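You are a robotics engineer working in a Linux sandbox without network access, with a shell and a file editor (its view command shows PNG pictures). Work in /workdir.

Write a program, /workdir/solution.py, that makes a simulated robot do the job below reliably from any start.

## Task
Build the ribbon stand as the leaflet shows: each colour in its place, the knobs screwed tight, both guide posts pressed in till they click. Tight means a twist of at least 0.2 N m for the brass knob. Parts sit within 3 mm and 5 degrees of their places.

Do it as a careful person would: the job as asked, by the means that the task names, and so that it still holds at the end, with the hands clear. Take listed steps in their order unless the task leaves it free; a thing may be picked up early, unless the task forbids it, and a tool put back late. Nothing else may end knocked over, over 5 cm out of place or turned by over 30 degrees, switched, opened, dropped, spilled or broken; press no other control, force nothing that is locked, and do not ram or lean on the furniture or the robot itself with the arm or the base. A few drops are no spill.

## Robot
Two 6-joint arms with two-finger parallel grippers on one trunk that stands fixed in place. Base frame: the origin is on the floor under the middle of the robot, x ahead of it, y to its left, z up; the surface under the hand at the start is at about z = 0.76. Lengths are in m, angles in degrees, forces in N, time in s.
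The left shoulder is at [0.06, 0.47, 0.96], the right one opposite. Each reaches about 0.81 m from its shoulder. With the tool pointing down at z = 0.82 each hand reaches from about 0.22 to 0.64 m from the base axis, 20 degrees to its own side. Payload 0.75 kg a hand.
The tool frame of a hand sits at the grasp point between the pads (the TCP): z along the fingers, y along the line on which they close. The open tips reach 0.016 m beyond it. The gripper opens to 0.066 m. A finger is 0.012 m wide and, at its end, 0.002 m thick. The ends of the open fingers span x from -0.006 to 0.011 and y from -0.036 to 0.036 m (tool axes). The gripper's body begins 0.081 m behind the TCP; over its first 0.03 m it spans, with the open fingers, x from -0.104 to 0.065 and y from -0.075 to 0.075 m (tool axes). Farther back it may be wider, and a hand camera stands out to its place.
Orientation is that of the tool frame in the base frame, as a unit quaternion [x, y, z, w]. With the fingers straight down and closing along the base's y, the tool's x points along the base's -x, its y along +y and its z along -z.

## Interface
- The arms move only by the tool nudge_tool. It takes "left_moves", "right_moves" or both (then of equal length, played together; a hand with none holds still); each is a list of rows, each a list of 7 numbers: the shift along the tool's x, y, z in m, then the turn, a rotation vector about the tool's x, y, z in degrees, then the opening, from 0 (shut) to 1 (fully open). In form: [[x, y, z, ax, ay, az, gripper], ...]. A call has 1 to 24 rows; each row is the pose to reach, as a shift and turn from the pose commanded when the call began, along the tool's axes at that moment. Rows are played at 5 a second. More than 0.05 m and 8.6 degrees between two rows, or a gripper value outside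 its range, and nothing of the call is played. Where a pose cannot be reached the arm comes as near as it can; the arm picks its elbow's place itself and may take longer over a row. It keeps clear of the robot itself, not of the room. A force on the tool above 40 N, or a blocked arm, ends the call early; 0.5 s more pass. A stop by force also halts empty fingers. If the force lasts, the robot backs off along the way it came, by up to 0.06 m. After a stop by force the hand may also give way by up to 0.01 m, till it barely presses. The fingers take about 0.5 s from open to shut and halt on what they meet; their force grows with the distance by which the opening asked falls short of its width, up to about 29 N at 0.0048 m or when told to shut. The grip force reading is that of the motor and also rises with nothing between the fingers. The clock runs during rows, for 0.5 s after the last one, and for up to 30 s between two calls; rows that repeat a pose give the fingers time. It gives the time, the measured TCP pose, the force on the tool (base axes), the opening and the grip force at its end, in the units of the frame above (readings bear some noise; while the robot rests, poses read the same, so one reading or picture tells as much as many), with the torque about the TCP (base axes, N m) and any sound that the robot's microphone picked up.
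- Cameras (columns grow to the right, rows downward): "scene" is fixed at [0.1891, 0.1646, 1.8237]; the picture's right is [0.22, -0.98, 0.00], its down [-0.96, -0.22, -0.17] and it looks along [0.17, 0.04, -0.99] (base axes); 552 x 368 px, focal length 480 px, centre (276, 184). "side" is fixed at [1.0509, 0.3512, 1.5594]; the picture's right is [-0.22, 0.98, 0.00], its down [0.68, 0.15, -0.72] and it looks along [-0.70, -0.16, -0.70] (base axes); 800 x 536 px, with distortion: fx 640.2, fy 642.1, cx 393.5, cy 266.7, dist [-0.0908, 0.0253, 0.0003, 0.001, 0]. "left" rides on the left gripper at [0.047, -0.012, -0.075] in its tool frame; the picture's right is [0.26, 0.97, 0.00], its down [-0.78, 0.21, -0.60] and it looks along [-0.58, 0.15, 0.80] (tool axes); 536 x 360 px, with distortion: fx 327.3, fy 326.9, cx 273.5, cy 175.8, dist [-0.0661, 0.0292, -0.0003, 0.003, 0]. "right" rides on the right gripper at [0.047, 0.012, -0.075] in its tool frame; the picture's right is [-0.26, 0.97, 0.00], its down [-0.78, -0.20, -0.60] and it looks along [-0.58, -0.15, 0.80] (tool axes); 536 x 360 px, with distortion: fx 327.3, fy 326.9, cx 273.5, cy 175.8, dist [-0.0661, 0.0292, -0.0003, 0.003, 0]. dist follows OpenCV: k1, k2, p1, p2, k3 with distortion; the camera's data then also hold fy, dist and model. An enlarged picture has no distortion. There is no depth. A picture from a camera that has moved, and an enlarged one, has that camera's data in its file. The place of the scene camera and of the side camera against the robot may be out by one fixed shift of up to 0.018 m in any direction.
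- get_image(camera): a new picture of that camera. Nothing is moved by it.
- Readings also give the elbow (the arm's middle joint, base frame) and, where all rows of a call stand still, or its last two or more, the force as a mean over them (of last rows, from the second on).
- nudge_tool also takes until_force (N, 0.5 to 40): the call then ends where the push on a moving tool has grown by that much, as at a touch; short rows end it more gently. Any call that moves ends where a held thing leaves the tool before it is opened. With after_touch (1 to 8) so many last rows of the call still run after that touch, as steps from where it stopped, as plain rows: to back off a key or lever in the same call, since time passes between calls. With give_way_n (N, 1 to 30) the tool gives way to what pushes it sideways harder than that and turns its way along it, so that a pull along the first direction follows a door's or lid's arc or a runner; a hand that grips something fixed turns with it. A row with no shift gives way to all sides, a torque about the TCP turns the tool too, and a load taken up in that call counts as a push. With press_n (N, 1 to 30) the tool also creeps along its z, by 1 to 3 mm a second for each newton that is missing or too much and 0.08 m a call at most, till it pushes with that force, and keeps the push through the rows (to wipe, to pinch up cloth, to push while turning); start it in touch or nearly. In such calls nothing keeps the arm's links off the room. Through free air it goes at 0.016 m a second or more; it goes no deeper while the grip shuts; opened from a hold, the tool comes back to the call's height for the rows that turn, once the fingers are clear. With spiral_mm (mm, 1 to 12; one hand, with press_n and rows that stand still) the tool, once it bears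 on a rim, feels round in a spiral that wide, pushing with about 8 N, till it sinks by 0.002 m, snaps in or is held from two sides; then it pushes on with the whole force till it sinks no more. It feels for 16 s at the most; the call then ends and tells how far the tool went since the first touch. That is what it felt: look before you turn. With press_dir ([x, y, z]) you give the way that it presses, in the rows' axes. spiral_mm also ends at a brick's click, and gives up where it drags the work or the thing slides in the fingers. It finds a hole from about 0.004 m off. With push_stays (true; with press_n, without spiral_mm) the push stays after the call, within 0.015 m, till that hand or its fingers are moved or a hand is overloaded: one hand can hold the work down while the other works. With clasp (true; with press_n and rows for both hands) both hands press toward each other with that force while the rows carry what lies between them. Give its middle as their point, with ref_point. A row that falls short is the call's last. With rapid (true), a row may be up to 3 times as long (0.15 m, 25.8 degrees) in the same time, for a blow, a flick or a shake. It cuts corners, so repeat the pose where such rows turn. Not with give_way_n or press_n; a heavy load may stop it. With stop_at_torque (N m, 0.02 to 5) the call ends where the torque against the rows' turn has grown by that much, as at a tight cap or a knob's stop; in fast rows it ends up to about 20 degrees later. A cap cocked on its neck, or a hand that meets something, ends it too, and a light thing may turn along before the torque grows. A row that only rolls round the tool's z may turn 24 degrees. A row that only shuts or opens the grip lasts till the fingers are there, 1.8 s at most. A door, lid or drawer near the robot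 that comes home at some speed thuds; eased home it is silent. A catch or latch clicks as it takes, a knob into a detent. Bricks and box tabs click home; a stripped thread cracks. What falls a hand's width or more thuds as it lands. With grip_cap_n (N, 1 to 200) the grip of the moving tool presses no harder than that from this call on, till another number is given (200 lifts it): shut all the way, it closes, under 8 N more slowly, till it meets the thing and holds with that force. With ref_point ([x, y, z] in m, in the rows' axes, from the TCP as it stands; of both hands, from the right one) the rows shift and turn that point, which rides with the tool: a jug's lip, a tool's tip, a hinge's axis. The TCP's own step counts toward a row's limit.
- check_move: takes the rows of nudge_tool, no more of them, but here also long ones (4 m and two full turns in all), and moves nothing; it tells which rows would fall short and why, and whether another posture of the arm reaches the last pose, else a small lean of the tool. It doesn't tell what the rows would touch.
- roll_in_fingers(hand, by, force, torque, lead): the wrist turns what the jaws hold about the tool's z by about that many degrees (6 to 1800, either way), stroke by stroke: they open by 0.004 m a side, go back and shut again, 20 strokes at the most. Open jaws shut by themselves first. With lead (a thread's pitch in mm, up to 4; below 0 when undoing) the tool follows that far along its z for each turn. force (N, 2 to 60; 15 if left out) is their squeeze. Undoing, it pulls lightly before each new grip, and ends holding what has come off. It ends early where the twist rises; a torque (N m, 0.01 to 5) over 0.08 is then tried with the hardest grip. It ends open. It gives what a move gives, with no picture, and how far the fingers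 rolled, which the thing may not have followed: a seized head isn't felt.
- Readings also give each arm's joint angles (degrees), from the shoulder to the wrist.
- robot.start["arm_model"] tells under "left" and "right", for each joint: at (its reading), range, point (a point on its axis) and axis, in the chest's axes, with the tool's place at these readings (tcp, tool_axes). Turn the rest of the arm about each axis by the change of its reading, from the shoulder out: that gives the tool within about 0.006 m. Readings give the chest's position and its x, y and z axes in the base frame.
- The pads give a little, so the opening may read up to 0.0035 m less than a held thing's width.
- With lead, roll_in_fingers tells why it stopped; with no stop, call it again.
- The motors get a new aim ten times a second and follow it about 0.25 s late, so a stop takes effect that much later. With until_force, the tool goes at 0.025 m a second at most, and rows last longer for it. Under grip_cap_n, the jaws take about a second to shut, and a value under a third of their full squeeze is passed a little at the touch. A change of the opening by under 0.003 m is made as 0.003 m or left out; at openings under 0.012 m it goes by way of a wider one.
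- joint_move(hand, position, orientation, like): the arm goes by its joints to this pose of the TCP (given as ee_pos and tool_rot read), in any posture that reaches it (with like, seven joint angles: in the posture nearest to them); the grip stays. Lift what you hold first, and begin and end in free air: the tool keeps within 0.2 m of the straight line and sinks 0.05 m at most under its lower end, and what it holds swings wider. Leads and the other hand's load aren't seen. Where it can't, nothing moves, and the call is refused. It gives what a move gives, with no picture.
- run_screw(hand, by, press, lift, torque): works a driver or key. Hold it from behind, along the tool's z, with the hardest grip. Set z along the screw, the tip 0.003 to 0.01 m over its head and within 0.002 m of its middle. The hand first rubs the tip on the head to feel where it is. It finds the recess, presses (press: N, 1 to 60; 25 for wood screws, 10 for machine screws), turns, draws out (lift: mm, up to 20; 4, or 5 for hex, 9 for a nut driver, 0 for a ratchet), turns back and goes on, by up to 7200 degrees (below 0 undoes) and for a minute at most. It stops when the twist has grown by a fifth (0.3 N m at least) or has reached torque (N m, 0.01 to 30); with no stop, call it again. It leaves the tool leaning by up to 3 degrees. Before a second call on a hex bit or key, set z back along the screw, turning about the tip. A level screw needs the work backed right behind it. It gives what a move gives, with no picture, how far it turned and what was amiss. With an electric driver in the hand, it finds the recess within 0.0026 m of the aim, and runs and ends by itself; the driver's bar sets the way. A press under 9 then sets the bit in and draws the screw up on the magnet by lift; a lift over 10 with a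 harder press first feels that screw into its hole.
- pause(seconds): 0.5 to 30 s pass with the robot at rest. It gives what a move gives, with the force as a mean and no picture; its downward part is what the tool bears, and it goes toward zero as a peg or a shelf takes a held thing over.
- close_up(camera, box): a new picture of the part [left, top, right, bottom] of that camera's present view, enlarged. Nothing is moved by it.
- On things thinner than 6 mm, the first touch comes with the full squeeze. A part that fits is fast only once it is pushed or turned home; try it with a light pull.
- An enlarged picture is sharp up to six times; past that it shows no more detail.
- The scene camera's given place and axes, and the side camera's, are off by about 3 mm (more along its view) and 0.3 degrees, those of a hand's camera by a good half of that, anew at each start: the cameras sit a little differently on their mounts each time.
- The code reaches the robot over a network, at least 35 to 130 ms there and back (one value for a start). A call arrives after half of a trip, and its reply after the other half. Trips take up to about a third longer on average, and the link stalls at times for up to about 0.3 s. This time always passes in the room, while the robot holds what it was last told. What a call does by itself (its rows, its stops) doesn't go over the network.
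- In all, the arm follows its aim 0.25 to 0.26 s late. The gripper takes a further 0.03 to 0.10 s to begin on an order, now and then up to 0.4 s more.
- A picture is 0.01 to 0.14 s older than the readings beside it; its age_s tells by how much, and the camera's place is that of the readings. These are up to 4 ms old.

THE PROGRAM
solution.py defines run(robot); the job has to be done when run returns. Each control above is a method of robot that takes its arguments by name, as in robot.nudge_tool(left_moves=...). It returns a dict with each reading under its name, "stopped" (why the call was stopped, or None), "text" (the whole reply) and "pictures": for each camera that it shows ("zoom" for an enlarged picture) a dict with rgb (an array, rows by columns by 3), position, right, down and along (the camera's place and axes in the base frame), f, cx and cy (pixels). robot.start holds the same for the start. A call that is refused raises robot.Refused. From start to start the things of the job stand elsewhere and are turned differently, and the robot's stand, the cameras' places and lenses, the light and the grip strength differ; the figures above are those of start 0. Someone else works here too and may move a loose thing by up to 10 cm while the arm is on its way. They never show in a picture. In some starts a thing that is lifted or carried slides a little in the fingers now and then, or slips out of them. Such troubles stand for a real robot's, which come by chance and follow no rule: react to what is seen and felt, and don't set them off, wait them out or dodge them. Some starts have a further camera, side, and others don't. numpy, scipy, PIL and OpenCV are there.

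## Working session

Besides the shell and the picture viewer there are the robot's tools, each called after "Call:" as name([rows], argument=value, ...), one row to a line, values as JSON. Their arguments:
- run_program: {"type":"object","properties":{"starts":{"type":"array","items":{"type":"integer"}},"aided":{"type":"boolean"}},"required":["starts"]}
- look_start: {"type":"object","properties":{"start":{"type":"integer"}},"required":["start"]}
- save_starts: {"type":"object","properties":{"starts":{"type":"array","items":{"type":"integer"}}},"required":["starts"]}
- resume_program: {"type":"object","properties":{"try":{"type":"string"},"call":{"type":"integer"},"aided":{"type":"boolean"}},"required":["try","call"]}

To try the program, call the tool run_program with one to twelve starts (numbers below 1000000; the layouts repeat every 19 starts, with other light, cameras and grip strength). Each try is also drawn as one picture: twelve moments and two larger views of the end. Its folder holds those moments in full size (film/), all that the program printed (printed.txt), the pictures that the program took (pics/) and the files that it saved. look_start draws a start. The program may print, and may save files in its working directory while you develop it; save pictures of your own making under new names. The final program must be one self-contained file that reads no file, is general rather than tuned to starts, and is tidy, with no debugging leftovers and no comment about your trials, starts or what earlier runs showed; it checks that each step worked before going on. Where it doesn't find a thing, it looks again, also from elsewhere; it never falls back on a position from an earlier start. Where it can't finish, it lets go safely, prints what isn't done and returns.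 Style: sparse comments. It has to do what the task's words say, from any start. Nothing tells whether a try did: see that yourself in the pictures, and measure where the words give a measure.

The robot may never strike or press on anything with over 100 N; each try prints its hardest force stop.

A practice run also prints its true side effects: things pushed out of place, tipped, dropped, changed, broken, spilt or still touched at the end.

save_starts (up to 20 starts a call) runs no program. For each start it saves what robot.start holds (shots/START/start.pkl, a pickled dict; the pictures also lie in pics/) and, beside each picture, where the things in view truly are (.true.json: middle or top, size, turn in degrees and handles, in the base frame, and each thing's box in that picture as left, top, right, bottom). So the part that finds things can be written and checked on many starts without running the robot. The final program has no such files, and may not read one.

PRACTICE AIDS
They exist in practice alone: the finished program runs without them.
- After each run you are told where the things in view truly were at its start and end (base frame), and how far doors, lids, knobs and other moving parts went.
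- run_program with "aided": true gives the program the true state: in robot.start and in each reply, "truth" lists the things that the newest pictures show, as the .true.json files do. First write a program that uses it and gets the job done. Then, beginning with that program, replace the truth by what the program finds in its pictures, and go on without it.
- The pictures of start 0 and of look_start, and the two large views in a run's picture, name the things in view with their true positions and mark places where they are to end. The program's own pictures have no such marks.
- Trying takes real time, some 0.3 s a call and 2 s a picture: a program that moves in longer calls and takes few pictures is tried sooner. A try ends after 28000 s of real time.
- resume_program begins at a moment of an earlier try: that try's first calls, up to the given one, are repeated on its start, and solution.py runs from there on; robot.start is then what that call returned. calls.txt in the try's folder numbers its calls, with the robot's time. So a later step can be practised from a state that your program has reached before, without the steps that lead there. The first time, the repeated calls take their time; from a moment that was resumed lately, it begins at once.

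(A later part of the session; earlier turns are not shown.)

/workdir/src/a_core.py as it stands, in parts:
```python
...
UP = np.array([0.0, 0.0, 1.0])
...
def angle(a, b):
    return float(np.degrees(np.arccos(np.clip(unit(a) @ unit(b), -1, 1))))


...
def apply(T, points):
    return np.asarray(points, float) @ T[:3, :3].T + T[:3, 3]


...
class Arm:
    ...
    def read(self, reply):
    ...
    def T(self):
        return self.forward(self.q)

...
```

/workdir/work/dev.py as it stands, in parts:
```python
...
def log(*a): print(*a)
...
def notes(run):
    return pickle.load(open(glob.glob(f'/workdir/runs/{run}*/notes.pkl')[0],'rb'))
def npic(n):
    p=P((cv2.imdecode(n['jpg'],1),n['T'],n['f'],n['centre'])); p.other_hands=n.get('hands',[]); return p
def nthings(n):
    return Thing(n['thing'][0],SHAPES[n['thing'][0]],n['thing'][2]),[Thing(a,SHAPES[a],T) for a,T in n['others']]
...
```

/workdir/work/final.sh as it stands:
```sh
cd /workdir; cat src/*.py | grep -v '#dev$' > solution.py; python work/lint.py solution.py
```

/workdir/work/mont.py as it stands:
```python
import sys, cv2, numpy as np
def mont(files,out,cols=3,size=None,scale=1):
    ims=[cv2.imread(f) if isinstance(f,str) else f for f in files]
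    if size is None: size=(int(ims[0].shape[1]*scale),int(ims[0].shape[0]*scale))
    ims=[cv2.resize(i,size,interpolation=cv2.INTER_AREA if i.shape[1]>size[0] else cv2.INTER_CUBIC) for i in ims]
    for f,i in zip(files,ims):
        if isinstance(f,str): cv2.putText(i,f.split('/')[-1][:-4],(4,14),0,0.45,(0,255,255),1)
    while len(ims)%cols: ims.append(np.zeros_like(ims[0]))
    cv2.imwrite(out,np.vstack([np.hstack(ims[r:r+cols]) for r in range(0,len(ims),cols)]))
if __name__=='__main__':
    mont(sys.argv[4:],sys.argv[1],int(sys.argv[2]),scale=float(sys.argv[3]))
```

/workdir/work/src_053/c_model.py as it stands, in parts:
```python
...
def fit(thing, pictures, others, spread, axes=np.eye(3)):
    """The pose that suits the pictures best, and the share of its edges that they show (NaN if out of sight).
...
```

View /workdir/work/a.png

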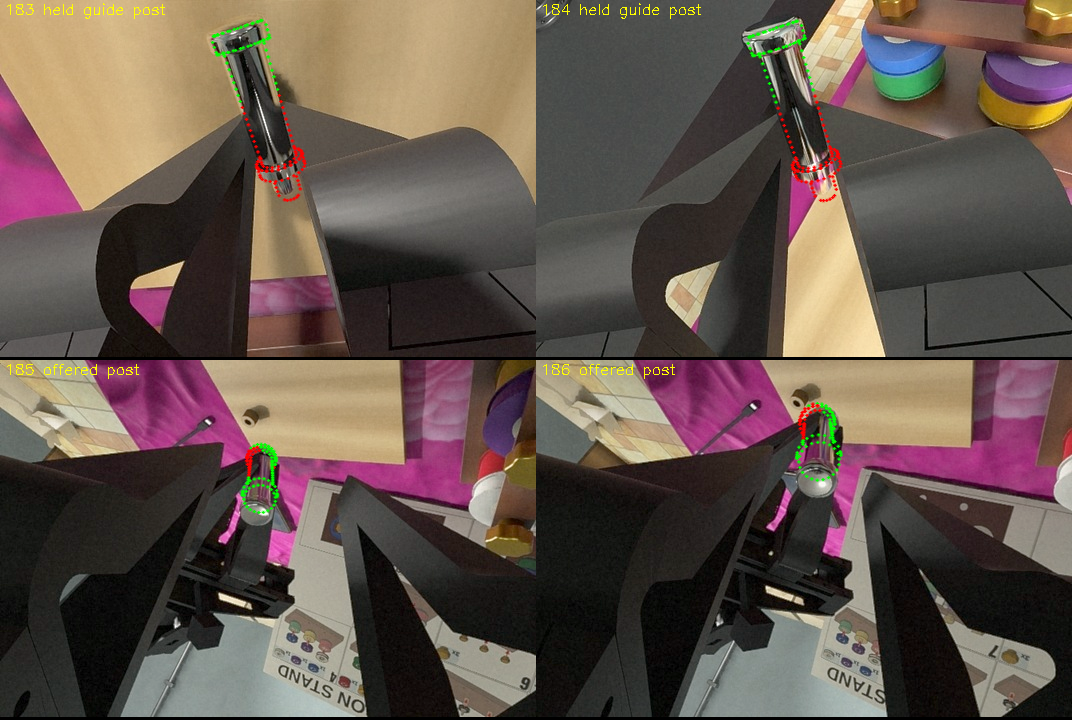

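```bash
cd /workdir && cat work/dev.py; cat > work/offer.py <<'E'
exec(open('/workdir/work/dev.py').read())
import glob
for d in sorted(glob.glob('runs/04[89]_*')+glob.glob('runs/054_*')):
    run=os.path.basename(d)
    if 'offered' not in open(d+'/log.txt').read(): continue
    N=notes(run)
    for i,n in enumerate(N):
        if n['what']!='offered post' or N[i-1]['what']=='offered post': continue
        p=npic(n); t,o=nthings(n); t.T=n['thing'][1]
        out=[]
        for s in ([3,3,3,1.5,1.5,1.5],[6,6,6,5,5,5]):
            A,a=fit(t,[p],[],s); out.append("%.2f %s %.1f"%(a,np.round(1000*(apply(A,UP*0.068)-apply(t.T,UP*0.068)),1),angle(A[:3,2],t.T[:3,2])))
        print(run,i,out,flush=True)
E
OMP_NUM_THREADS=1 python work/offer.py
```

```text
import pickle,glob,sys,os
for f in sorted(glob.glob('/workdir/src/*.py')): exec(compile(open(f).read(),f,'exec'))
np.set_printoptions(precision=2,suppress=True,linewidth=170)
sys.path.insert(0,'/workdir/work')
from mont import mont
def P(t):
    p=Picture.__new__(Picture); p.rgb,p.T,p.f,p.centre=t[:4]; p.given=p.T; p.arm=None; p.other_hands=[]; return p
def gam(a,g=0.8): return (255*(a[:,:,::-1]/255.)**g).astype(np.uint8).copy()
def grid(p,o,u,v,w,h,s=12,name=''):
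    a,b=np.meshgrid(np.arange(-w*s//2,w*s//2)/s,-np.arange(-h*s//2,h*s//2)/s)
    im=gam(p.sample(p.project(o+(a[...,None]*u+b[...,None]*v)/1000)))
    ov=im.copy()
    for k in range(-100,101,5):
        c=(0,255,255) if k==0 else (0,255,0)
        x=w*s//2+k*s; y=h*s//2-k*s
        cv2.line(ov,(x,0),(x,h*s),c,1); cv2.line(ov,(0,y),(w*s,y),c,1)
    im=cv2.addWeighted(im,0.7,ov,0.3,0); cv2.putText(im,name,(4,14),0,0.5,(0,255,255),1)
    return im
import time, json
class FakeRobot:
    def __init__(s,start): s.start=start
def unpack(d,arms):
    p=Picture.__new__(Picture); p.rgb=cv2.imdecode(d['png'],1); p.T,p.given,p.f,p.centre=d['T'],d['given'],d['f'],d['centre']
    p.arm=arms.get(d['arm']); p.joints=d['joints']; p.opening=d['opening']; p.other_hands=[]; return p
def load(k,cal=True):
    f=glob.glob(f'/workdir/runs/01[01]_start{190+k}/data.pkl')[0]
    d=pickle.load(open(f,'rb')); r=FakeRobot(d['start'])
    arms={n:Arm(r,n) for n in('left','right')}; O=Overhead(r)
    pics=[unpack(p,arms) for p in d['pics']]
    z=None
    if cal:
        c=pickle.load(open(f'/workdir/work/cal{k}.pkl','rb'))
        for n,a in arms.items(): a.offset,a.mount,a.shift=c[n]
        O.T=c['O']; z=c['z']
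        for p in pics: p.T=p.arm.camera_pose(p) if p.arm else O.T
    return arms,O,pics,d['truth'],z
def log(*a): print(*a)
def draw(p,things,others=(),scale=1,crop=None,g=0.8):
    im=gam(p.rgb,g)
    o=np.zeros(2)
    if crop:
        c=p.project(things[0].middle); h=int(crop*p.f/np.linalg.norm(p.eye-things[0].middle)); o=np.round(c-h).astype(int)
        im=cv2.warpAffine(im,np.float32([[1,0,-o[0]],[0,1,-o[1]]]),(2*h,2*h)); scale=scale/(2*h)
    im=cv2.resize(im,None,fx=scale,fy=scale,interpolation=cv2.INTER_CUBIC)
    for t in things:
        pts,w=t.shape.edges(apply(inverse(t.T),p.eye)); pts=apply(t.T,pts); rays=unit(p.eye-pts)
        sight=pts[:,None]+SIGHT[:,None]*rays[:,None]
        seen=clearance(sight,[*things,*others],0.001).min(1)>-0.0002
        px=p.project(pts); hid=p.screened(pts)
        for q,hh in zip(px[seen],hid[seen]):
            if np.abs(q).max()<1e4: cv2.circle(im,tuple((((q-o+0.5)*scale-0.5)*16).astype(int).tolist()),16,(0,0,255) if hh else (0,255,0),-1,cv2.LINE_AA,4)
    return im
def heard(*a): pass
def note(*a): pass
SHAPES={**{n:v[0] for n,v in KINDS.items()},'leaflet':LEAFLET,'platform':PLATFORM}
def offline(k):
    arms,O,pics,truth,z=load(k)
    j=Job.__new__(Job); j.left,j.right=arms['left'],arms['right']; j.world=w=World(z); j.base_seen_from=None; j.held={j.left:None,j.right:None}; j.arms=(j.left,j.right); j.holds={}; j.failed=[]; j.finder=None; j.as_found=[1]; j.last_seen=[]; j.doubtful=[]; j.eyes=[]
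    for n,T in pickle.load(open(f'/workdir/work/world{k}.pkl','rb')):
        t=Thing(n,SHAPES[n],T)
        if n=='leaflet': w.fixed.append(t)
        elif 'board' in n: w.boards.append(t)
        elif n=='base': w.base=t
        else: w.loose.append(t)
    return j
def notes(run):
    return pickle.load(open(glob.glob(f'/workdir/runs/{run}*/notes.pkl')[0],'rb'))
def npic(n):
    p=P((cv2.imdecode(n['jpg'],1),n['T'],n['f'],n['centre'])); p.other_hands=n.get('hands',[]); return p
def nthings(n):
    return Thing(n['thing'][0],SHAPES[n['thing'][0]],n['thing'][2]),[Thing(a,SHAPES[a],T) for a,T in n['others']]
def played(*a): pass
def snapshot(*a): pass
def keep(*a): pass
def learned(*a): pass
def refpic(run):
    ref = pickle.load(open(glob.glob("/workdir/runs/%s*/ref.pkl" % run)[0], "rb"))
    r = Picture.__new__(Picture); r.__dict__.update(ref["d"]); r.rgb = cv2.imdecode(ref["jpg"], 1); return r
def snap(run, count):
    ref = pickle.load(open(glob.glob("/workdir/runs/%s*/ref.pkl" % run)[0], "rb"))
    G = globals()
    table = {n: v for n, v in G.items() if isinstance(v, Shape) or (isinstance(v, type) and n in ("Job", "Arm", "World", "Thing", "Hold", "Overhead", "Picture"))}
    table.update({"step%d" % k: s for k, s in enumerate(STEPS)}); table.update(robot=FakeRobot(ref["start"]), reference=refpic(run))
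    class U(pickle.Unpickler):
        def persistent_load(self, n): return table[n]
    return U(open(glob.glob("/workdir/runs/%s*/snap%d.pkl" % (run, count))[0], "rb")).load()[0]
048_start1995 222 ['0.52 [0.3 0.9 1.7] 1.1', '0.70 [ 1.3 -0.5  4.6] 5.6']
048_start1995 237 ['0.63 [ 4.4 -0.4  1.7] 1.6', '0.66 [ 5.4 -0.9  0.8] 1.9']
048_start1996 166 ['0.57 [ 1.4 -0.2 -1.5] 0.7', '0.63 [ 2.2 -0.9 -2.4] 4.5']
048_start1996 179 ['0.56 [-0.5  0.6  2.5] 1.5', '0.63 [ 0.4 -0.3  3.2] 5.4']
048_start1997 124 ['0.59 [-2.  -0.2  0.7] 0.4', '0.67 [ 3.9 -1.3 -4. ] 2.2']
048_start1997 139 ['0.64 [-0.1 -0.8 -0.9] 0.1', '0.66 [ 0.  -1.5 -1.9] 0.4']
048_start1998 144 ['0.65 [1.5 1.3 3.1] 1.1', '0.77 [2.3 0.6 3.9] 5.4']
048_start1998 159 ['0.63 [-0.6  1.3 -0.7] 0.7', '0.65 [ 3.2 -0.  -1.5] 3.5']
048_start1999 152 ['0.71 [2.1 0.9 5.9] 0.7', '0.76 [2.5 0.7 6.7] 4.5']
048_start1999 165 ['0.77 [2.5 1.7 0.1] 1.8', '0.76 [ 2.7  1.8 -0. ] 2.1']
048_start2003 141 ['0.66 [ 2.3 -0.2 -0.5] 0.8', '0.70 [ 2.9 -0.7 -0.8] 2.8']
048_start2003 162 ['0.59 [ 0.4 -0.2  1.5] 0.9', '0.58 [ 2.1 -1.2  0.7] 1.6']
048_start2007 146 ['0.63 [-0.1 -2.  -2. ] 0.4', '0.67 [-0.4 -4.2 -5.2] 0.8']
048_start2007 159 ['0.64 [ 1.3 -2.3 -2. ] 1.2', '0.70 [ 1.2 -3.7 -3.9] 2.1']
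048_start2008 155 ['0.55 [ 0.5  1.9 -0.6] 0.7', '0.58 [ 1.8  0.5 -1.5] 3.2']
048_start2008 195 ['0.51 [-0.9  1.2 -2.2] 0.4', '0.65 [ -3.6  -3.8 -10.8] 2.1']
048_start2010 158 ['0.69 [ 1.3 -0.1  1.3] 1.4', '0.68 [ 1.6 -0.2  1.2] 1.5']
048_start2010 171 ['0.60 [ 2.6 -1.7  1.1] 0.6', '0.65 [ 4.7 -3.2 -0.2] 1.1']
048_start2011 142 ['0.61 [ 2.  -0.1  2.6] 1.4', '0.66 [2.5 0.1 1.6] 2.8']
048_start2011 155 ['0.61 [-0.6 -0.3 -0.9] 0.4', '0.62 [ 0.7 -0.7 -1.4] 1.0']
048_start2012 280 ['0.67 [-0.1 -0.9 -1.9] 1.1', '0.69 [-0.5 -1.7 -3.2] 1.8']
048_start2012 293 ['0.65 [ 0.3 -0.9 -2.1] 1.0', '0.66 [ 0.8 -2.1 -1.8] 3.1']
048_start2013 134 ['0.63 [-1.  -0.6 -2.1] 0.3', '0.72 [-2.4 -3.  -5.2] 2.5']
048_start2013 168 ['0.65 [ 1.  -0.  -0.5] 1.3', '0.73 [ 5.7 -2.5 -4. ] 2.4']
049_start2014 160 ['0.60 [ 0.7 -0.9  0.4] 0.0', '0.71 [ 1.1 -1.3  1.9] 3.9']
049_start2014 173 ['0.61 [2.7 1.2 4.3] 1.0', '0.78 [ 5.4 -2.   5.8] 7.7']
049_start2016 165 ['0.73 [-1.9 -0.   0.8] 0.6', '0.73 [-3.4  0.5  1.7] 0.5']
049_start2016 178 ['0.68 [-0.  -1.  -0.6] 0.8', '0.69 [-0.2 -1.8 -1.9] 0.9']
049_start2017 235 ['0.53 [1.7 2.3 2.1] 0.3', '0.72 [3.9 1.1 4.7] 6.9']
049_start2017 251 ['0.53 [2.  0.2 0.2] 0.9', '0.64 [ 5.4 -0.3 -2.2] 2.7']
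049_start2019 138 ['0.57 [ 1.5 -1.8  0.6] 0.7', '0.67 [ 1.7 -4.7 -2.3] 1.8']
049_start2019 156 ['0.56 [ 0.8 -0.8 -1.2] 1.2', '0.62 [ 0.9 -2.5 -3.3] 1.7']
049_start2020 136 ['0.57 [ 0.9 -1.8 -0.4] 1.7', '0.59 [-0.8 -4.1 -2.7] 3.7']
049_start2020 151 ['0.55 [ 0.2 -1.6 -1. ] 0.4', '0.63 [-0.4 -5.3 -5. ] 2.2']
049_start2021 171 ['0.67 [ 1.2 -3.  -0.3] 0.9', '0.70 [ 1.4 -3.7 -1.3] 2.6']
049_start2021 195 ['0.61 [-2.1 -0.8  1.6] 1.1', '0.75 [ 2.9 -3.4  2.9] 6.3']
049_start2023 167 ['0.60 [1.5 0.6 0. ] 0.9', '0.61 [1.4 0.8 0.1] 1.0']
049_start2023 180 ['0.63 [-0.3  0.4 -1.4] 0.3', '0.70 [-0.2 -0.1 -1.5] 2.4']
049_start2024 144 ['0.70 [ 0.4 -2.6 -2.9] 1.3', '0.77 [ 0.2 -4.2 -5.1] 1.5']
049_start2024 157 ['0.64 [ 2.4 -0.5  2.6] 1.7', '0.76 [ 5.8 -2.3  2.9] 7.7']
049_start2025 169 ['0.70 [ 0.3 -2.1 -0.3] 1.2', '0.73 [ 0.8 -2.5 -0.7] 3.0']
049_start2025 187 ['0.63 [-0.9 -2.  -1.1] 1.3', '0.73 [-1.7 -4.6 -4.2] 1.4']
049_start2026 134 ['0.61 [-0.3 -0.4 -2.3] 0.9', '0.63 [-0.4 -1.5 -3.8] 1.7']
049_start2026 147 ['0.65 [ 0.9  0.1 -0.3] 1.2', '0.66 [ 1.3  0.2 -0.1] 2.6']
049_start2028 152 ['0.49 [ 1.4 -2.2  2. ] 1.2', '0.74 [ 3.7 -2.9  7.2] 7.9']
049_start2028 167 ['0.71 [ 0.3 -4.6  0.2] 2.0', '0.72 [ 0.1 -5.8 -0.9] 2.5']
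049_start2029 124 ['0.59 [-0.  -0.3  0.7] 1.1', '0.69 [0.6 0.5 3.3] 3.8']
049_start2029 137 ['0.65 [ 0.  -1.9 -0.6] 1.1', '0.68 [ 2.6 -3.4 -1.6] 1.8']
054_start2033 174 ['0.58 [-1.1 -3.5 -0.4] 1.0', '0.58 [-1.5 -4.8 -2.1] 1.4']
054_start2033 190 ['0.54 [ 2.8 -1.7  1.3] 1.0', '0.65 [ 4.7 -1.1  0.3] 2.9']
054_start2034 170 ['0.67 [ 0.2 -0.7 -1.3] 0.9', '0.68 [ 1.3 -1.6 -2.1] 1.1']
054_start2034 186 ['0.66 [ 1.  -0.5  5.1] 1.8', '0.80 [ 4.2 -2.7  5.4] 8.0']
054_start2035 157 ['0.64 [-1.3 -0.7  0.4] 0.4', '0.66 [ 0.  -2.2 -2. ] 1.2']
054_start2035 173 ['0.66 [ 0.4 -0.5 -0.1] 0.3', '0.65 [ 0.5 -0.6 -0.2] 0.7']
054_start2036 176 ['0.48 [ 1.8 -0.4 -0.9] 0.7', '0.77 [ 5.7 -1.1  6.2] 7.5']
054_start2036 192 ['0.68 [-0.   1.8  0.6] 1.2', '0.70 [1.5 0.8 0.3] 2.2']
054_start2037 168 ['0.62 [1.4 1.1 3.8] 1.3', '0.66 [3.2 0.  4.4] 6.5']
054_start2037 184 ['0.69 [1.2 0.8 0.3] 1.4', '0.68 [1.  1.  0.3] 1.7']
054_start2038 197 ['0.58 [ 0.4 -1.4 -1.1] 0.5', '0.66 [-0.2 -3.5 -4.3] 1.6']
054_start2038 218 ['0.59 [ 0.2  0.6 -1.9] 0.5', '0.64 [-1.6 -3.1 -5.6] 2.9']
054_start2039 159 ['0.67 [ 1.4 -2.2 -0.7] 0.9', '0.69 [ 1.6 -2.9 -1.5] 1.7']
054_start2039 175 ['0.65 [ 0.2 -1.9 -2.4] 0.6', '0.69 [-0.1 -3.6 -5.1] 0.7']
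054_start2040 169 ['0.70 [ 2.9 -3.8 -0.3] 0.8', '0.73 [ 2.6 -5.  -1.6] 1.5']
054_start2040 185 ['0.51 [ 0.4 -2.3  0.6] 0.6', '0.56 [-0.3  2.7  2.7] 3.4']
054_start2040 199 ['0.56 [ 1.3 -3.3  2. ] 0.2', '0.58 [ 2.9 -4.4  0.1] 1.2']
054_start2041 167 ['0.63 [ 1.  -1.1 -1.4] 0.7', '0.69 [ 3.4 -3.  -3.2] 0.7']
054_start2041 183 ['0.72 [ 1.2  0.2 -0.2] 1.0', '0.72 [ 3.2 -0.6 -1.2] 1.6']
054_start2042 214 ['0.55 [ 2.3 -0.1  2.5] 1.2', '0.67 [3.2 0.5 5. ] 6.5']
054_start2042 230 ['0.63 [-1.5  1.9 -1.4] 0.3', '0.66 [-1.2  2.4 -1.1] 1.7']
054_start2043 178 ['0.61 [ 0.5 -1.4 -2.1] 1.3', '0.66 [ 2.1 -1.1 -0.1] 3.2']
054_start2043 194 ['0.54 [1.2 1.  0.9] 1.3', '0.69 [0.8 1.1 4.4] 5.1']
054_start2044 164 ['0.64 [ 1.2 -2.  -0.5] 1.4', '0.66 [ 1.5 -2.4 -0.9] 2.5']
054_start2044 185 ['0.59 [ 1.2 -1.8 -0.6] 0.5', '0.64 [-0.7 -3.4 -3.4] 1.2']
```

```bash
cd /workdir && sh work/final.sh && cp solution.py work/final_055.py && rm -rf work/src_055 && cp -r src work/src_055 && grep -n "open(\|pickle\|log(\|note(\|truth" solution.py | head
```

```text
attrs never read set()
2127 lines
594:    grey = np.log(cv2.cvtColor(plan.rgb, cv2.COLOR_RGB2GRAY).astype(np.float32) + 15)
914:    red, green, blue = np.moveaxis(np.log(rgb + np.float32(4)), -1, 0)
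984:        self.grain = grain(np.log(self.plan.rgb + np.float32(20)), 1.2, 0.07)
```

Call:
run_program(starts=[2045,2046,2047,2048,2049,2050,2051,60011,271828,444444,808080,999331])

```text
start 2045: the program ran to its end; ended at 2164 s after 1322 calls; force stops 0; side effects: none; picture: runs/055_start2045/film.png
truly, at the start (base frame, m): ribbon stand base middle [0.392, 0.195, 0.808], turned -57.0 degrees; spacer ring middle [0.37, 0.515, 0.773], turned -121.0 degrees; wide red reel middle [0.342, 0.72, 0.774], turned 171.0 degrees; narrow white reel middle [0.52, -0.01, 0.775], turned 124.0 degrees; spacer ring middle [0.467, 0.664, 0.771], turned -22.0 degrees; wide yellow reel middle [0.32, 0.388, 0.782], turned 162.0 degrees; narrow purple reel middle [0.32, -0.006, 0.776], turned -90.0 degrees; spacer ring middle [0.461, 0.379, 0.771], turned -24.0 degrees; wide green reel middle [0.3, 0.582, 0.782], turned 177.0 degrees; narrow blue reel middle [0.4, -0.006, 0.776], turned -90.0 degrees; top bar middle [0.443, 0.519, 0.781], turned -91.0 degrees; brass knob middle [0.46, -0.184, 0.77], turned -112.0 degrees; brass knob middle [0.296, -0.14, 0.778], turned -49.0 degrees; brass knob middle [0.48, -0.084, 0.778], turned -90.0 degrees; guide post middle [0.423, -0.056, 0.776], turned -12.0 degrees; guide post middle [0.395, -0.134, 0.776], turned 29.0 degrees
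truly, at the end (base frame, m): ribbon stand base middle [0.387, 0.197, 0.808], turned -56.0 degrees; spacer ring middle [0.356, 0.275, 0.787], turned -105.0 degrees; wide red reel middle [0.356, 0.275, 0.807], turned 35.0 degrees; narrow white reel middle [0.357, 0.275, 0.83], turned 124.0 degrees; spacer ring middle [0.449, 0.139, 0.787], turned -124.0 degrees; wide yellow reel middle [0.402, 0.207, 0.807], turned 178.0 degrees; narrow purple reel middle [0.402, 0.207, 0.83], turned -89.0 degrees; spacer ring middle [0.402, 0.207, 0.787], turned -35.0 degrees; wide green reel middle [0.449, 0.14, 0.807], turned 88.0 degrees; narrow blue reel middle [0.45, 0.139, 0.83], turned -105.0 degrees; top bar middle [0.402, 0.207, 0.845], turned 124.0 degrees; brass knob middle [0.449, 0.139, 0.86], turned 179.0 degrees; brass knob middle [0.356, 0.274, 0.86], turned -122.0 degrees; brass knob middle [0.402, 0.207, 0.86], turned -32.0 degrees; guide post middle [0.331, 0.208, 0.8], turned 77.0 degrees; guide post middle [0.378, 0.14, 0.8], turned 87.0 degrees
Trying again, as the spacer ring is not where it was seen
The ribbon stand is built.

start 2046: the program ran to its end; ended at 1949 s after 1181 calls; force stops 0; side effects: none; picture: runs/055_start2046/film.png
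truly, at the start (base frame, m): ribbon stand base middle [0.472, 0.291, 0.808], turned 25.0 degrees; spacer ring middle [0.507, 0.806, 0.765], turned 127.0 degrees; wide red reel middle [0.342, 0.627, 0.782], turned 0.0 degrees; narrow white reel middle [0.559, 0.125, 0.776], turned -175.0 degrees; spacer ring middle [0.425, 0.713, 0.773], turned 33.0 degrees; wide yellow reel middle [0.363, 0.487, 0.782], turned 7.0 degrees; narrow purple reel middle [0.372, 0.105, 0.776], turned -93.0 degrees; spacer ring middle [0.486, 0.478, 0.771], turned 14.0 degrees; wide green reel middle [0.338, 0.758, 0.782], turned 37.0 degrees; narrow blue reel middle [0.452, 0.101, 0.776], turned -93.0 degrees; top bar middle [0.494, 0.625, 0.781], turned -90.0 degrees; brass knob middle [0.395, 0.038, 0.778], turned 172.0 degrees; brass knob middle [0.525, -0.053, 0.778], turned -18.0 degrees; brass knob middle [0.515, -0.004, 0.778], turned 96.0 degrees; guide post middle [0.46, -0.005, 0.776], turned -168.0 degrees; guide post middle [0.515, 0.071, 0.776], turned -136.0 degrees
truly, at the end (base frame, m): ribbon stand base middle [0.474, 0.291, 0.808], turned 26.0 degrees; spacer ring middle [0.54, 0.342, 0.787], turned 143.0 degrees; wide red reel middle [0.393, 0.271, 0.807], turned -44.0 degrees; narrow white reel middle [0.393, 0.271, 0.83], turned -83.0 degrees; spacer ring middle [0.467, 0.306, 0.787], turned 8.0 degrees; wide yellow reel middle [0.467, 0.306, 0.807], turned 81.0 degrees; narrow purple reel middle [0.467, 0.306, 0.83], turned 45.0 degrees; spacer ring middle [0.393, 0.271, 0.787], turned -40.0 degrees; wide green reel middle [0.539, 0.343, 0.807], turned 53.0 degrees; narrow blue reel middle [0.54, 0.343, 0.83], turned -2.0 degrees; top bar middle [0.467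, 0.307, 0.845], turned -154.0 degrees; brass knob middle [0.393, 0.271, 0.86], turned -129.0 degrees; brass knob middle [0.54, 0.343, 0.86], turned 156.0 degrees; brass knob middle [0.467, 0.307, 0.86], turned -146.0 degrees; guide post middle [0.529, 0.273, 0.8], turned -179.0 degrees; guide post middle [0.455, 0.237, 0.8], turned -81.0 degrees
Trying again, as the guide post does not go in
The ribbon stand is built.

start 2047: the program ran to its end; ended at 2063 s after 1260 calls; force stops 0; side effects: none; picture: runs/055_start2047/film.png
truly, at the start (base frame, m): ribbon stand base middle [0.394, 0.234, 0.808], turned 143.0 degrees; spacer ring middle [0.4, 0.538, 0.773], turned -101.0 degrees; wide red reel middle [0.455, 0.675, 0.781], turned 5.0 degrees; narrow white reel middle [0.508, 0.004, 0.776], turned 96.0 degrees; spacer ring middle [0.289, 0.715, 0.765], turned -86.0 degrees; wide yellow reel middle [0.287, 0.45, 0.781], turned 55.0 degrees; narrow purple reel middle [0.294, 0.028, 0.776], turned -112.0 degrees; spacer ring middle [0.41, 0.433, 0.773], turned -87.0 degrees; wide green reel middle [0.303, 0.61, 0.782], turned -20.0 degrees; narrow blue reel middle [0.4, -0.006, 0.776], turned -90.0 degrees; top bar middle [0.46, 0.526, 0.781], turned -87.0 degrees; brass knob middle [0.298, -0.152, 0.778], turned 22.0 degrees; brass knob middle [0.379, -0.085, 0.778], turned 73.0 degrees; brass knob middle [0.315, -0.094, 0.778], turned 85.0 degrees; guide post middle [0.387, -0.139, 0.776], turned -134.0 degrees; guide post middle [0.475, -0.18, 0.772], turned -104.0 degrees
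truly, at the end (base frame, m): ribbon stand base middle [0.387, 0.24, 0.808], turned 140.0 degrees; spacer ring middle [0.375, 0.227, 0.787], turned -132.0 degrees; wide red reel middle [0.437, 0.174, 0.807], turned -135.0 degrees; narrow white reel middle [0.437, 0.174, 0.83], turned 94.0 degrees; spacer ring middle [0.437, 0.173, 0.787], turned -163.0 degrees; wide yellow reel middle [0.375, 0.227, 0.807], turned -12.0 degrees; narrow purple reel middle [0.375, 0.227, 0.83], turned -127.0 degrees; spacer ring middle [0.313, 0.279, 0.787], turned -177.0 degrees; wide green reel middle [0.312, 0.279, 0.807], turned -96.0 degrees; narrow blue reel middle [0.312, 0.279, 0.83], turned 148.0 degrees; top bar middle [0.375, 0.227, 0.845], turned 140.0 degrees; brass knob middle [0.313, 0.279, 0.86], turned 46.0 degrees; brass knob middle [0.375, 0.226, 0.86], turned -180.0 degrees; brass knob middle [0.438, 0.173, 0.86], turned 166.0 degrees; guide post middle [0.444, 0.244, 0.8], turned 113.0 degrees; guide post middle [0.381, 0.297, 0.8], turned 115.0 degrees
Trying again, as the left arm was stopped: stopped in row 1 (left hand): the held thing left the tool; the commanded pose is now the measured one
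Trying again, as the left hand missed the guide post's cap
The ribbon stand is built.

start 2048: the program ran to its end; ended at 1749 s after 1011 calls; force stops 0; side effects: none; picture: runs/055_start2048/film.png
truly, at the start (base frame, m): ribbon stand base middle [0.453, 0.306, 0.808], turned -154.0 degrees; spacer ring middle [0.446, 0.742, 0.772], turned 32.0 degrees; wide red reel middle [0.436, 0.671, 0.782], turned -95.0 degrees; narrow white reel middle [0.572, 0.104, 0.775], turned 124.0 degrees; spacer ring middle [0.423, 0.82, 0.765], turned -115.0 degrees; wide yellow reel middle [0.375, 0.506, 0.782], turned -90.0 degrees; narrow purple reel middle [0.363, 0.137, 0.775], turned -22.0 degrees; spacer ring middle [0.45, 0.478, 0.773], turned -44.0 degrees; wide green reel middle [0.349, 0.678, 0.782], turned -159.0 degrees; narrow blue reel middle [0.467, 0.089, 0.776], turned 44.0 degrees; top bar middle [0.505, 0.596, 0.781], turned -90.0 degrees; brass knob middle [0.346, 0.0, 0.778], turned 121.0 degrees; brass knob middle [0.414, 0.003, 0.778], turned 121.0 degrees; brass knob middle [0.331, -0.078, 0.77], turned -110.0 degrees; guide post middle [0.396, -0.09, 0.768], turned 74.0 degrees; guide post middle [0.532, -0.04, 0.776], turned -156.0 degrees
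truly, at the end (base frame, m): ribbon stand base middle [0.45, 0.305, 0.808], turned -154.0 degrees; spacer ring middle [0.458, 0.289, 0.787], turned -29.0 degrees; wide red reel middle [0.532, 0.325, 0.807], turned -94.0 degrees; narrow white reel middle [0.533, 0.325, 0.83], turned -177.0 degrees; spacer ring middle [0.384, 0.253, 0.787], turned -170.0 degrees; wide yellow reel middle [0.458, 0.288, 0.807], turned -29.0 degrees; narrow purple reel middle [0.458, 0.289, 0.83], turned 106.0 degrees; spacer ring middle [0.532, 0.326, 0.787], turned 47.0 degrees; wide green reel middle [0.385, 0.252, 0.807], turned 141.0 degrees; narrow blue reel middle [0.385, 0.253, 0.83], turned 166.0 degrees; top bar middle [0.458, 0.289, 0.845], turned -154.0 degrees; brass knob middle [0.532, 0.325, 0.86], turned -68.0 degrees; brass knob middle [0.458, 0.289, 0.86], turned -55.0 degrees; brass knob middle [0.384, 0.253, 0.86], turned 112.0 degrees; guide post middle [0.469, 0.359, 0.8], turned -117.0 degrees; guide post middle [0.396, 0.323, 0.8], turned 17.0 degrees
The ribbon stand is built.

start 2049: the program did not end by itself; ended at 176 s after 100 calls; force stops 0; side effects: none; picture: runs/055_start2049/film.png
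truly, at the start (base frame, m): ribbon stand base middle [0.407, 0.338, 0.808], turned -14.0 degrees; spacer ring middle [0.376, 0.789, 0.765], turned 81.0 degrees; wide red reel middle [0.319, 0.618, 0.782], turned -94.0 degrees; narrow white reel middle [0.481, 0.104, 0.776], turned -99.0 degrees; spacer ring middle [0.469, 0.755, 0.771], turned 123.0 degrees; wide yellow reel middle [0.269, 0.528, 0.781], turned -1.0 degrees; narrow purple reel middle [0.302, 0.138, 0.776], turned -57.0 degrees; spacer ring middle [0.386, 0.566, 0.773], turned 57.0 degrees; wide green reel middle [0.302, 0.755, 0.782], turned -162.0 degrees; narrow blue reel middle [0.402, 0.116, 0.776], turned -99.0 degrees; top bar middle [0.449, 0.609, 0.781], turned -94.0 degrees; brass knob middle [0.359, 0.009, 0.778], turned -127.0 degrees; brass knob middle [0.367, 0.056, 0.778], turned 162.0 degrees; brass knob middle [0.436, 0.022, 0.778], turned -24.0 degrees; guide post middle [0.462, -0.025, 0.776], turned 114.0 degrees; guide post middle [0.356, -0.053, 0.771], turned -116.0 degrees
truly, at the end (base frame, m): ribbon stand base middle [0.407, 0.338, 0.808], turned -14.0 degrees; spacer ring middle [0.376, 0.789, 0.765], turned 81.0 degrees; wide red reel middle [0.319, 0.618, 0.782], turned -94.0 degrees; narrow white reel middle [0.481, 0.104, 0.776], turned -99.0 degrees; spacer ring middle [0.469, 0.755, 0.771], turned 123.0 degrees; wide yellow reel middle [0.269, 0.528, 0.781], turned -1.0 degrees; narrow purple reel middle [0.302, 0.138, 0.776], turned -57.0 degrees; spacer ring middle [0.386, 0.566, 0.773], turned 57.0 degrees; wide green reel middle [0.302, 0.755, 0.782], turned -162.0 degrees; narrow blue reel middle [0.402, 0.116, 0.776], turned -99.0 degrees; top bar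 middle [0.449, 0.609, 0.781], turned -94.0 degrees; brass knob middle [0.359, 0.009, 0.778], turned -127.0 degrees; brass knob middle [0.367, 0.056, 0.778], turned 162.0 degrees; brass knob middle [0.436, 0.022, 0.778], turned -24.0 degrees; guide post middle [0.462, -0.025, 0.776], turned 114.0 degrees; guide post middle [0.356, -0.053, 0.771], turned -116.0 degrees

start 2050: the program ran to its end; ended at 1844 s after 1092 calls; force stops 0; side effects: none; picture: runs/055_start2050/film.png
truly, at the start (base frame, m): ribbon stand base middle [0.386, 0.239, 0.808], turned -178.0 degrees; spacer ring middle [0.328, 0.607, 0.773], turned -164.0 degrees; wide red reel middle [0.324, 0.509, 0.782], turned -91.0 degrees; narrow white reel middle [0.515, 0.026, 0.775], turned -67.0 degrees; spacer ring middle [0.421, 0.653, 0.772], turned -128.0 degrees; wide yellow reel middle [0.29, 0.38, 0.782], turned -70.0 degrees; narrow purple reel middle [0.32, -0.006, 0.776], turned -90.0 degrees; spacer ring middle [0.381, 0.383, 0.773], turned -136.0 degrees; wide green reel middle [0.35, 0.713, 0.774], turned -86.0 degrees; narrow blue reel middle [0.4, -0.017, 0.776], turned -118.0 degrees; top bar middle [0.454, 0.508, 0.781], turned -91.0 degrees; brass knob middle [0.313, -0.062, 0.778], turned 83.0 degrees; brass knob middle [0.404, -0.107, 0.778], turned -91.0 degrees; brass knob middle [0.413, -0.178, 0.77], turned 165.0 degrees; guide post middle [0.47, -0.213, 0.768], turned 59.0 degrees; guide post middle [0.338, -0.18, 0.771], turned -53.0 degrees
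truly, at the end (base frame, m): ribbon stand base middle [0.386, 0.239, 0.808], turned -178.0 degrees; spacer ring middle [0.468, 0.223, 0.787], turned -157.0 degrees; wide red reel middle [0.468, 0.224, 0.807], turned -120.0 degrees; narrow white reel middle [0.468, 0.224, 0.83], turned -48.0 degrees; spacer ring middle [0.304, 0.219, 0.787], turned 143.0 degrees; wide yellow reel middle [0.385, 0.221, 0.807], turned -114.0 degrees; narrow purple reel middle [0.386, 0.221, 0.83], turned 44.0 degrees; spacer ring middle [0.386, 0.221, 0.787], turned -113.0 degrees; wide green reel middle [0.304, 0.22, 0.807], turned -116.0 degrees; narrow blue reel middle [0.305, 0.219, 0.83], turned -58.0 degrees; top bar middle [0.386, 0.222, 0.845], turned -178.0 degrees; brass knob middle [0.468, 0.224, 0.86], turned 102.0 degrees; brass knob middle [0.387, 0.221, 0.86], turned 116.0 degrees; brass knob middle [0.305, 0.219, 0.86], turned -155.0 degrees; guide post middle [0.344, 0.278, 0.8], turned 80.0 degrees; guide post middle [0.426, 0.281, 0.8], turned -9.0 degrees
Trying again, as the fingers do not get down round the guide post
The ribbon stand is built.

start 2051: the program ran to its end; ended at 1858 s after 1081 calls; force stops 0; side effects: none; picture: runs/055_start2051/film.png
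truly, at the start (base frame, m): ribbon stand base middle [0.418, 0.205, 0.808], turned 162.0 degrees; spacer ring middle [0.346, 0.534, 0.773], turned -116.0 degrees; wide red reel middle [0.313, 0.622, 0.782], turned 45.0 degrees; narrow white reel middle [0.498, 0.033, 0.775], turned -107.0 degrees; spacer ring middle [0.298, 0.707, 0.765], turned -148.0 degrees; wide yellow reel middle [0.344, 0.461, 0.782], turned 2.0 degrees; narrow purple reel middle [0.32, -0.006, 0.776], turned -90.0 degrees; spacer ring middle [0.385, 0.392, 0.773], turned 112.0 degrees; wide green reel middle [0.412, 0.717, 0.774], turned 165.0 degrees; narrow blue reel middle [0.4, -0.006, 0.776], turned -90.0 degrees; top bar middle [0.452, 0.517, 0.781], turned -92.0 degrees; brass knob middle [0.344, -0.094, 0.778], turned 56.0 degrees; brass knob middle [0.302, -0.151, 0.778], turned -133.0 degrees; brass knob middle [0.48, -0.084, 0.778], turned -90.0 degrees; guide post middle [0.475, -0.176, 0.773], turned -147.0 degrees; guide post middle [0.377, -0.192, 0.768], turned 124.0 degrees
truly, at the end (base frame, m): ribbon stand base middle [0.419, 0.203, 0.808], turned 163.0 degrees; spacer ring middle [0.492, 0.161, 0.787], turned -161.0 degrees; wide red reel middle [0.492, 0.161, 0.807], turned 17.0 degrees; narrow white reel middle [0.491, 0.161, 0.83], turned 178.0 degrees; spacer ring middle [0.336, 0.21, 0.787], turned 170.0 degrees; wide yellow reel middle [0.413, 0.186, 0.807], turned -27.0 degrees; narrow purple reel middle [0.414, 0.185, 0.83], turned -31.0 degrees; spacer ring middle [0.413, 0.185, 0.787], turned 142.0 degrees; wide green reel middle [0.335, 0.21, 0.807], turned 145.0 degrees; narrow blue reel middle [0.336, 0.21, 0.83], turned -45.0 degrees; top bar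 middle [0.413, 0.186, 0.845], turned 163.0 degrees; brass knob middle [0.491, 0.161, 0.86], turned 139.0 degrees; brass knob middle [0.413, 0.186, 0.86], turned 83.0 degrees; brass knob middle [0.335, 0.21, 0.86], turned 19.0 degrees; guide post middle [0.391, 0.253, 0.8], turned -40.0 degrees; guide post middle [0.47, 0.229, 0.8], turned 56.0 degrees
Trying again, as the green reel is not where it was seen
The ribbon stand is built.

start 60011: the program ran to its end; ended at 2055 s after 1182 calls; force stops 0; side effects: none; picture: runs/055_start60011/film.png
truly, at the start (base frame, m): ribbon stand base middle [0.464, 0.152, 0.808], turned 30.0 degrees; spacer ring middle [0.438, 0.565, 0.773], turned -90.0 degrees; wide red reel middle [0.488, 0.64, 0.779], turned -44.0 degrees; narrow white reel middle [0.513, -0.056, 0.776], turned -112.0 degrees; spacer ring middle [0.373, 0.674, 0.765], turned 86.0 degrees; wide yellow reel middle [0.392, 0.331, 0.782], turned -44.0 degrees; narrow purple reel middle [0.342, -0.057, 0.775], turned -109.0 degrees; spacer ring middle [0.447, 0.412, 0.773], turned -5.0 degrees; wide green reel middle [0.375, 0.522, 0.782], turned 88.0 degrees; narrow blue reel middle [0.428, -0.064, 0.776], turned -10.0 degrees; top bar middle [0.494, 0.475, 0.781], turned -90.0 degrees; brass knob middle [0.373, -0.168, 0.778], turned 62.0 degrees; brass knob middle [0.477, -0.181, 0.778], turned 45.0 degrees; brass knob middle [0.533, -0.195, 0.778], turned 5.0 degrees; guide post middle [0.342, -0.26, 0.768], turned 79.0 degrees; guide post middle [0.331, -0.124, 0.771], turned -152.0 degrees
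truly, at the end (base frame, m): ribbon stand base middle [0.461, 0.155, 0.808], turned 30.0 degrees; spacer ring middle [0.452, 0.171, 0.787], turned -104.0 degrees; wide red reel middle [0.382, 0.129, 0.807], turned -102.0 degrees; narrow white reel middle [0.382, 0.129, 0.83], turned -37.0 degrees; spacer ring middle [0.381, 0.13, 0.787], turned 132.0 degrees; wide yellow reel middle [0.452, 0.171, 0.807], turned 76.0 degrees; narrow purple reel middle [0.452, 0.171, 0.83], turned -18.0 degrees; spacer ring middle [0.522, 0.212, 0.787], turned -3.0 degrees; wide green reel middle [0.523, 0.212, 0.807], turned 89.0 degrees; narrow blue reel middle [0.523, 0.211, 0.83], turned 75.0 degrees; top bar middle [0.452, 0.171, 0.845], turned -150.0 degrees; brass knob middle [0.381, 0.129, 0.86], turned 159.0 degrees; brass knob middle [0.452, 0.171, 0.86], turned 175.0 degrees; brass knob middle [0.523, 0.212, 0.86], turned -109.0 degrees; guide post middle [0.517, 0.141, 0.8], turned 164.0 degrees; guide post middle [0.446, 0.1, 0.8], turned -145.0 degrees
Trying again, as the guide post is not where it was seen
The ribbon stand is built.

start 271828: the program ran to its end; ended at 1939 s after 1152 calls; force stops 0; side effects: none; picture: runs/055_start271828/film.png
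truly, at the start (base frame, m): ribbon stand base middle [0.394, 0.234, 0.808], turned 143.0 degrees; spacer ring middle [0.4, 0.538, 0.773], turned -101.0 degrees; wide red reel middle [0.455, 0.675, 0.781], turned 5.0 degrees; narrow white reel middle [0.508, 0.004, 0.776], turned 96.0 degrees; spacer ring middle [0.288, 0.715, 0.765], turned -86.0 degrees; wide yellow reel middle [0.287, 0.45, 0.781], turned 55.0 degrees; narrow purple reel middle [0.294, 0.028, 0.776], turned -112.0 degrees; spacer ring middle [0.41, 0.433, 0.773], turned -87.0 degrees; wide green reel middle [0.303, 0.61, 0.782], turned -20.0 degrees; narrow blue reel middle [0.4, -0.006, 0.776], turned -90.0 degrees; top bar middle [0.46, 0.526, 0.781], turned -87.0 degrees; brass knob middle [0.298, -0.152, 0.778], turned 22.0 degrees; brass knob middle [0.379, -0.085, 0.778], turned 73.0 degrees; brass knob middle [0.315, -0.094, 0.778], turned 85.0 degrees; guide post middle [0.387, -0.139, 0.776], turned -134.0 degrees; guide post middle [0.475, -0.18, 0.772], turned -104.0 degrees
truly, at the end (base frame, m): ribbon stand base middle [0.396, 0.233, 0.808], turned 144.0 degrees; spacer ring middle [0.385, 0.219, 0.787], turned 141.0 degrees; wide red reel middle [0.452, 0.17, 0.807], turned -118.0 degrees; narrow white reel middle [0.452, 0.17, 0.83], turned 96.0 degrees; spacer ring middle [0.452, 0.171, 0.787], turned -113.0 degrees; wide yellow reel middle [0.385, 0.22, 0.807], turned 6.0 degrees; narrow purple reel middle [0.384, 0.219, 0.83], turned 171.0 degrees; spacer ring middle [0.319, 0.267, 0.787], turned 158.0 degrees; wide green reel middle [0.318, 0.267, 0.807], turned -153.0 degrees; narrow blue reel middle [0.318, 0.266, 0.83], turned -61.0 degrees; top bar middle [0.384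, 0.219, 0.845], turned 144.0 degrees; brass knob middle [0.319, 0.267, 0.86], turned 124.0 degrees; brass knob middle [0.385, 0.219, 0.86], turned 141.0 degrees; brass knob middle [0.452, 0.171, 0.86], turned -178.0 degrees; guide post middle [0.452, 0.242, 0.8], turned 123.0 degrees; guide post middle [0.386, 0.29, 0.8], turned 115.0 degrees
Trying again, as the left hand missed the guide post's cap
The ribbon stand is built.

start 444444: the program ran to its end; ended at 1716 s after 1005 calls; force stops 0; side effects: none; picture: runs/055_start444444/film.png
truly, at the start (base frame, m): ribbon stand base middle [0.453, 0.306, 0.808], turned -154.0 degrees; spacer ring middle [0.446, 0.742, 0.772], turned 32.0 degrees; wide red reel middle [0.436, 0.671, 0.782], turned -95.0 degrees; narrow white reel middle [0.572, 0.104, 0.775], turned 124.0 degrees; spacer ring middle [0.423, 0.82, 0.765], turned -115.0 degrees; wide yellow reel middle [0.375, 0.506, 0.782], turned -90.0 degrees; narrow purple reel middle [0.363, 0.137, 0.775], turned -22.0 degrees; spacer ring middle [0.451, 0.478, 0.773], turned -44.0 degrees; wide green reel middle [0.349, 0.678, 0.782], turned -159.0 degrees; narrow blue reel middle [0.467, 0.089, 0.776], turned 44.0 degrees; top bar middle [0.505, 0.596, 0.781], turned -90.0 degrees; brass knob middle [0.346, 0.0, 0.778], turned 120.0 degrees; brass knob middle [0.414, 0.003, 0.778], turned 121.0 degrees; brass knob middle [0.331, -0.078, 0.77], turned -110.0 degrees; guide post middle [0.396, -0.09, 0.768], turned 74.0 degrees; guide post middle [0.532, -0.04, 0.776], turned -156.0 degrees
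truly, at the end (base frame, m): ribbon stand base middle [0.452, 0.306, 0.808], turned -154.0 degrees; spacer ring middle [0.46, 0.29, 0.787], turned -35.0 degrees; wide red reel middle [0.533, 0.326, 0.807], turned -133.0 degrees; narrow white reel middle [0.533, 0.326, 0.83], turned -170.0 degrees; spacer ring middle [0.387, 0.254, 0.787], turned -173.0 degrees; wide yellow reel middle [0.46, 0.29, 0.807], turned -89.0 degrees; narrow purple reel middle [0.461, 0.291, 0.83], turned 99.0 degrees; spacer ring middle [0.533, 0.326, 0.787], turned -13.0 degrees; wide green reel middle [0.387, 0.254, 0.807], turned 157.0 degrees; narrow blue reel middle [0.387, 0.254, 0.83], turned 167.0 degrees; top bar middle [0.461, 0.29, 0.845], turned -154.0 degrees; brass knob middle [0.534, 0.326, 0.86], turned -145.0 degrees; brass knob middle [0.46, 0.29, 0.86], turned -90.0 degrees; brass knob middle [0.387, 0.254, 0.86], turned 68.0 degrees; guide post middle [0.472, 0.36, 0.8], turned -101.0 degrees; guide post middle [0.398, 0.324, 0.8], turned 23.0 degrees
The ribbon stand is built.

start 808080: the program ran to its end; ended at 2098 s after 1180 calls; force stops 0; side effects: none; picture: runs/055_start808080/film.png
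truly, at the start (base frame, m): ribbon stand base middle [0.41, 0.215, 0.808], turned 22.0 degrees; spacer ring middle [0.446, 0.701, 0.765], turned -77.0 degrees; wide red reel middle [0.339, 0.506, 0.782], turned -154.0 degrees; narrow white reel middle [0.49, 0.017, 0.776], turned -57.0 degrees; spacer ring middle [0.339, 0.687, 0.765], turned -102.0 degrees; wide yellow reel middle [0.3, 0.411, 0.782], turned 176.0 degrees; narrow purple reel middle [0.294, 0.022, 0.776], turned 149.0 degrees; spacer ring middle [0.389, 0.411, 0.773], turned -66.0 degrees; wide green reel middle [0.303, 0.577, 0.782], turned -82.0 degrees; narrow blue reel middle [0.399, -0.045, 0.776], turned 91.0 degrees; top bar middle [0.445, 0.506, 0.781], turned -82.0 degrees; brass knob middle [0.408, -0.132, 0.778], turned -88.0 degrees; brass knob middle [0.29, -0.114, 0.778], turned -175.0 degrees; brass knob middle [0.481, -0.05, 0.778], turned -179.0 degrees; guide post middle [0.446, -0.108, 0.776], turned 170.0 degrees; guide post middle [0.316, -0.16, 0.775], turned -107.0 degrees
truly, at the end (base frame, m): ribbon stand base middle [0.412, 0.214, 0.808], turned 22.0 degrees; spacer ring middle [0.481, 0.262, 0.787], turned -140.0 degrees; wide red reel middle [0.329, 0.2, 0.807], turned -169.0 degrees; narrow white reel middle [0.33, 0.199, 0.83], turned 3.0 degrees; spacer ring middle [0.405, 0.23, 0.787], turned -161.0 degrees; wide yellow reel middle [0.405, 0.23, 0.807], turned 179.0 degrees; narrow purple reel middle [0.405, 0.231, 0.83], turned -135.0 degrees; spacer ring middle [0.33, 0.2, 0.787], turned -19.0 degrees; wide green reel middle [0.48, 0.261, 0.807], turned -81.0 degrees; narrow blue reel middle [0.481, 0.262, 0.83], turned 31.0 degrees; top bar middle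 [0.406, 0.23, 0.845], turned -158.0 degrees; brass knob middle [0.481, 0.261, 0.86], turned -14.0 degrees; brass knob middle [0.329, 0.2, 0.86], turned 27.0 degrees; brass knob middle [0.405, 0.231, 0.86], turned -89.0 degrees; guide post middle [0.465, 0.192, 0.8], turned 1.0 degrees; guide post middle [0.389, 0.161, 0.8], turned 147.0 degrees
Trying again, as the knob is not where it was seen
The ribbon stand is built.

start 999331: the program ran to its end; ended at 2071 s after 1200 calls; force stops 0; side effects: none; picture: runs/055_start999331/film.png
truly, at the start (base frame, m): ribbon stand base middle [0.379, 0.075, 0.808], turned -178.0 degrees; spacer ring middle [0.291, 0.669, 0.765], turned -179.0 degrees; wide red reel middle [0.314, 0.475, 0.782], turned -90.0 degrees; narrow white reel middle [0.495, -0.063, 0.776], turned -28.0 degrees; spacer ring middle [0.388, 0.475, 0.773], turned -90.0 degrees; wide yellow reel middle [0.308, 0.326, 0.781], turned 75.0 degrees; narrow purple reel middle [0.31, -0.061, 0.776], turned -89.0 degrees; spacer ring middle [0.47, 0.326, 0.77], turned 84.0 degrees; wide green reel middle [0.437, 0.675, 0.774], turned 85.0 degrees; narrow blue reel middle [0.39, -0.06, 0.776], turned -89.0 degrees; top bar middle [0.444, 0.475, 0.781], turned -90.0 degrees; brass knob middle [0.311, -0.139, 0.778], turned -89.0 degrees; brass knob middle [0.393, -0.209, 0.778], turned -14.0 degrees; brass knob middle [0.295, -0.218, 0.778], turned -110.0 degrees; guide post middle [0.375, -0.143, 0.776], turned -16.0 degrees; guide post middle [0.426, -0.129, 0.776], turned -75.0 degrees
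truly, at the end (base frame, m): ribbon stand base middle [0.363, 0.095, 0.808], turned 179.0 degrees; spacer ring middle [0.444, 0.075, 0.787], turned -57.0 degrees; wide red reel middle [0.444, 0.075, 0.807], turned 88.0 degrees; narrow white reel middle [0.444, 0.074, 0.83], turned 43.0 degrees; spacer ring middle [0.363, 0.076, 0.787], turned 175.0 degrees; wide yellow reel middle [0.362, 0.076, 0.807], turned -4.0 degrees; narrow purple reel middle [0.362, 0.076, 0.83], turned 89.0 degrees; spacer ring middle [0.28, 0.079, 0.787], turned -9.0 degrees; wide green reel middle [0.281, 0.08, 0.807], turned -154.0 degrees; narrow blue reel middle [0.281, 0.08, 0.83], turned 25.0 degrees; top bar middle [0.363, 0.078, 0.845], turned 179.0 degrees; brass knob middle [0.445, 0.075, 0.86], turned -142.0 degrees; brass knob middle [0.281, 0.078, 0.86], turned -82.0 degrees; brass knob middle [0.363, 0.077, 0.86], turned -157.0 degrees; guide post middle [0.405, 0.134, 0.8], turned 161.0 degrees; guide post middle [0.323, 0.136, 0.8], turned 5.0 degrees
Trying again, as the left arm was stopped: stopped in row 6 (left hand): the held thing left the tool; the commanded pose is now the measured one
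Trying again, as the knob is not in its place
The ribbon stand is built.
```

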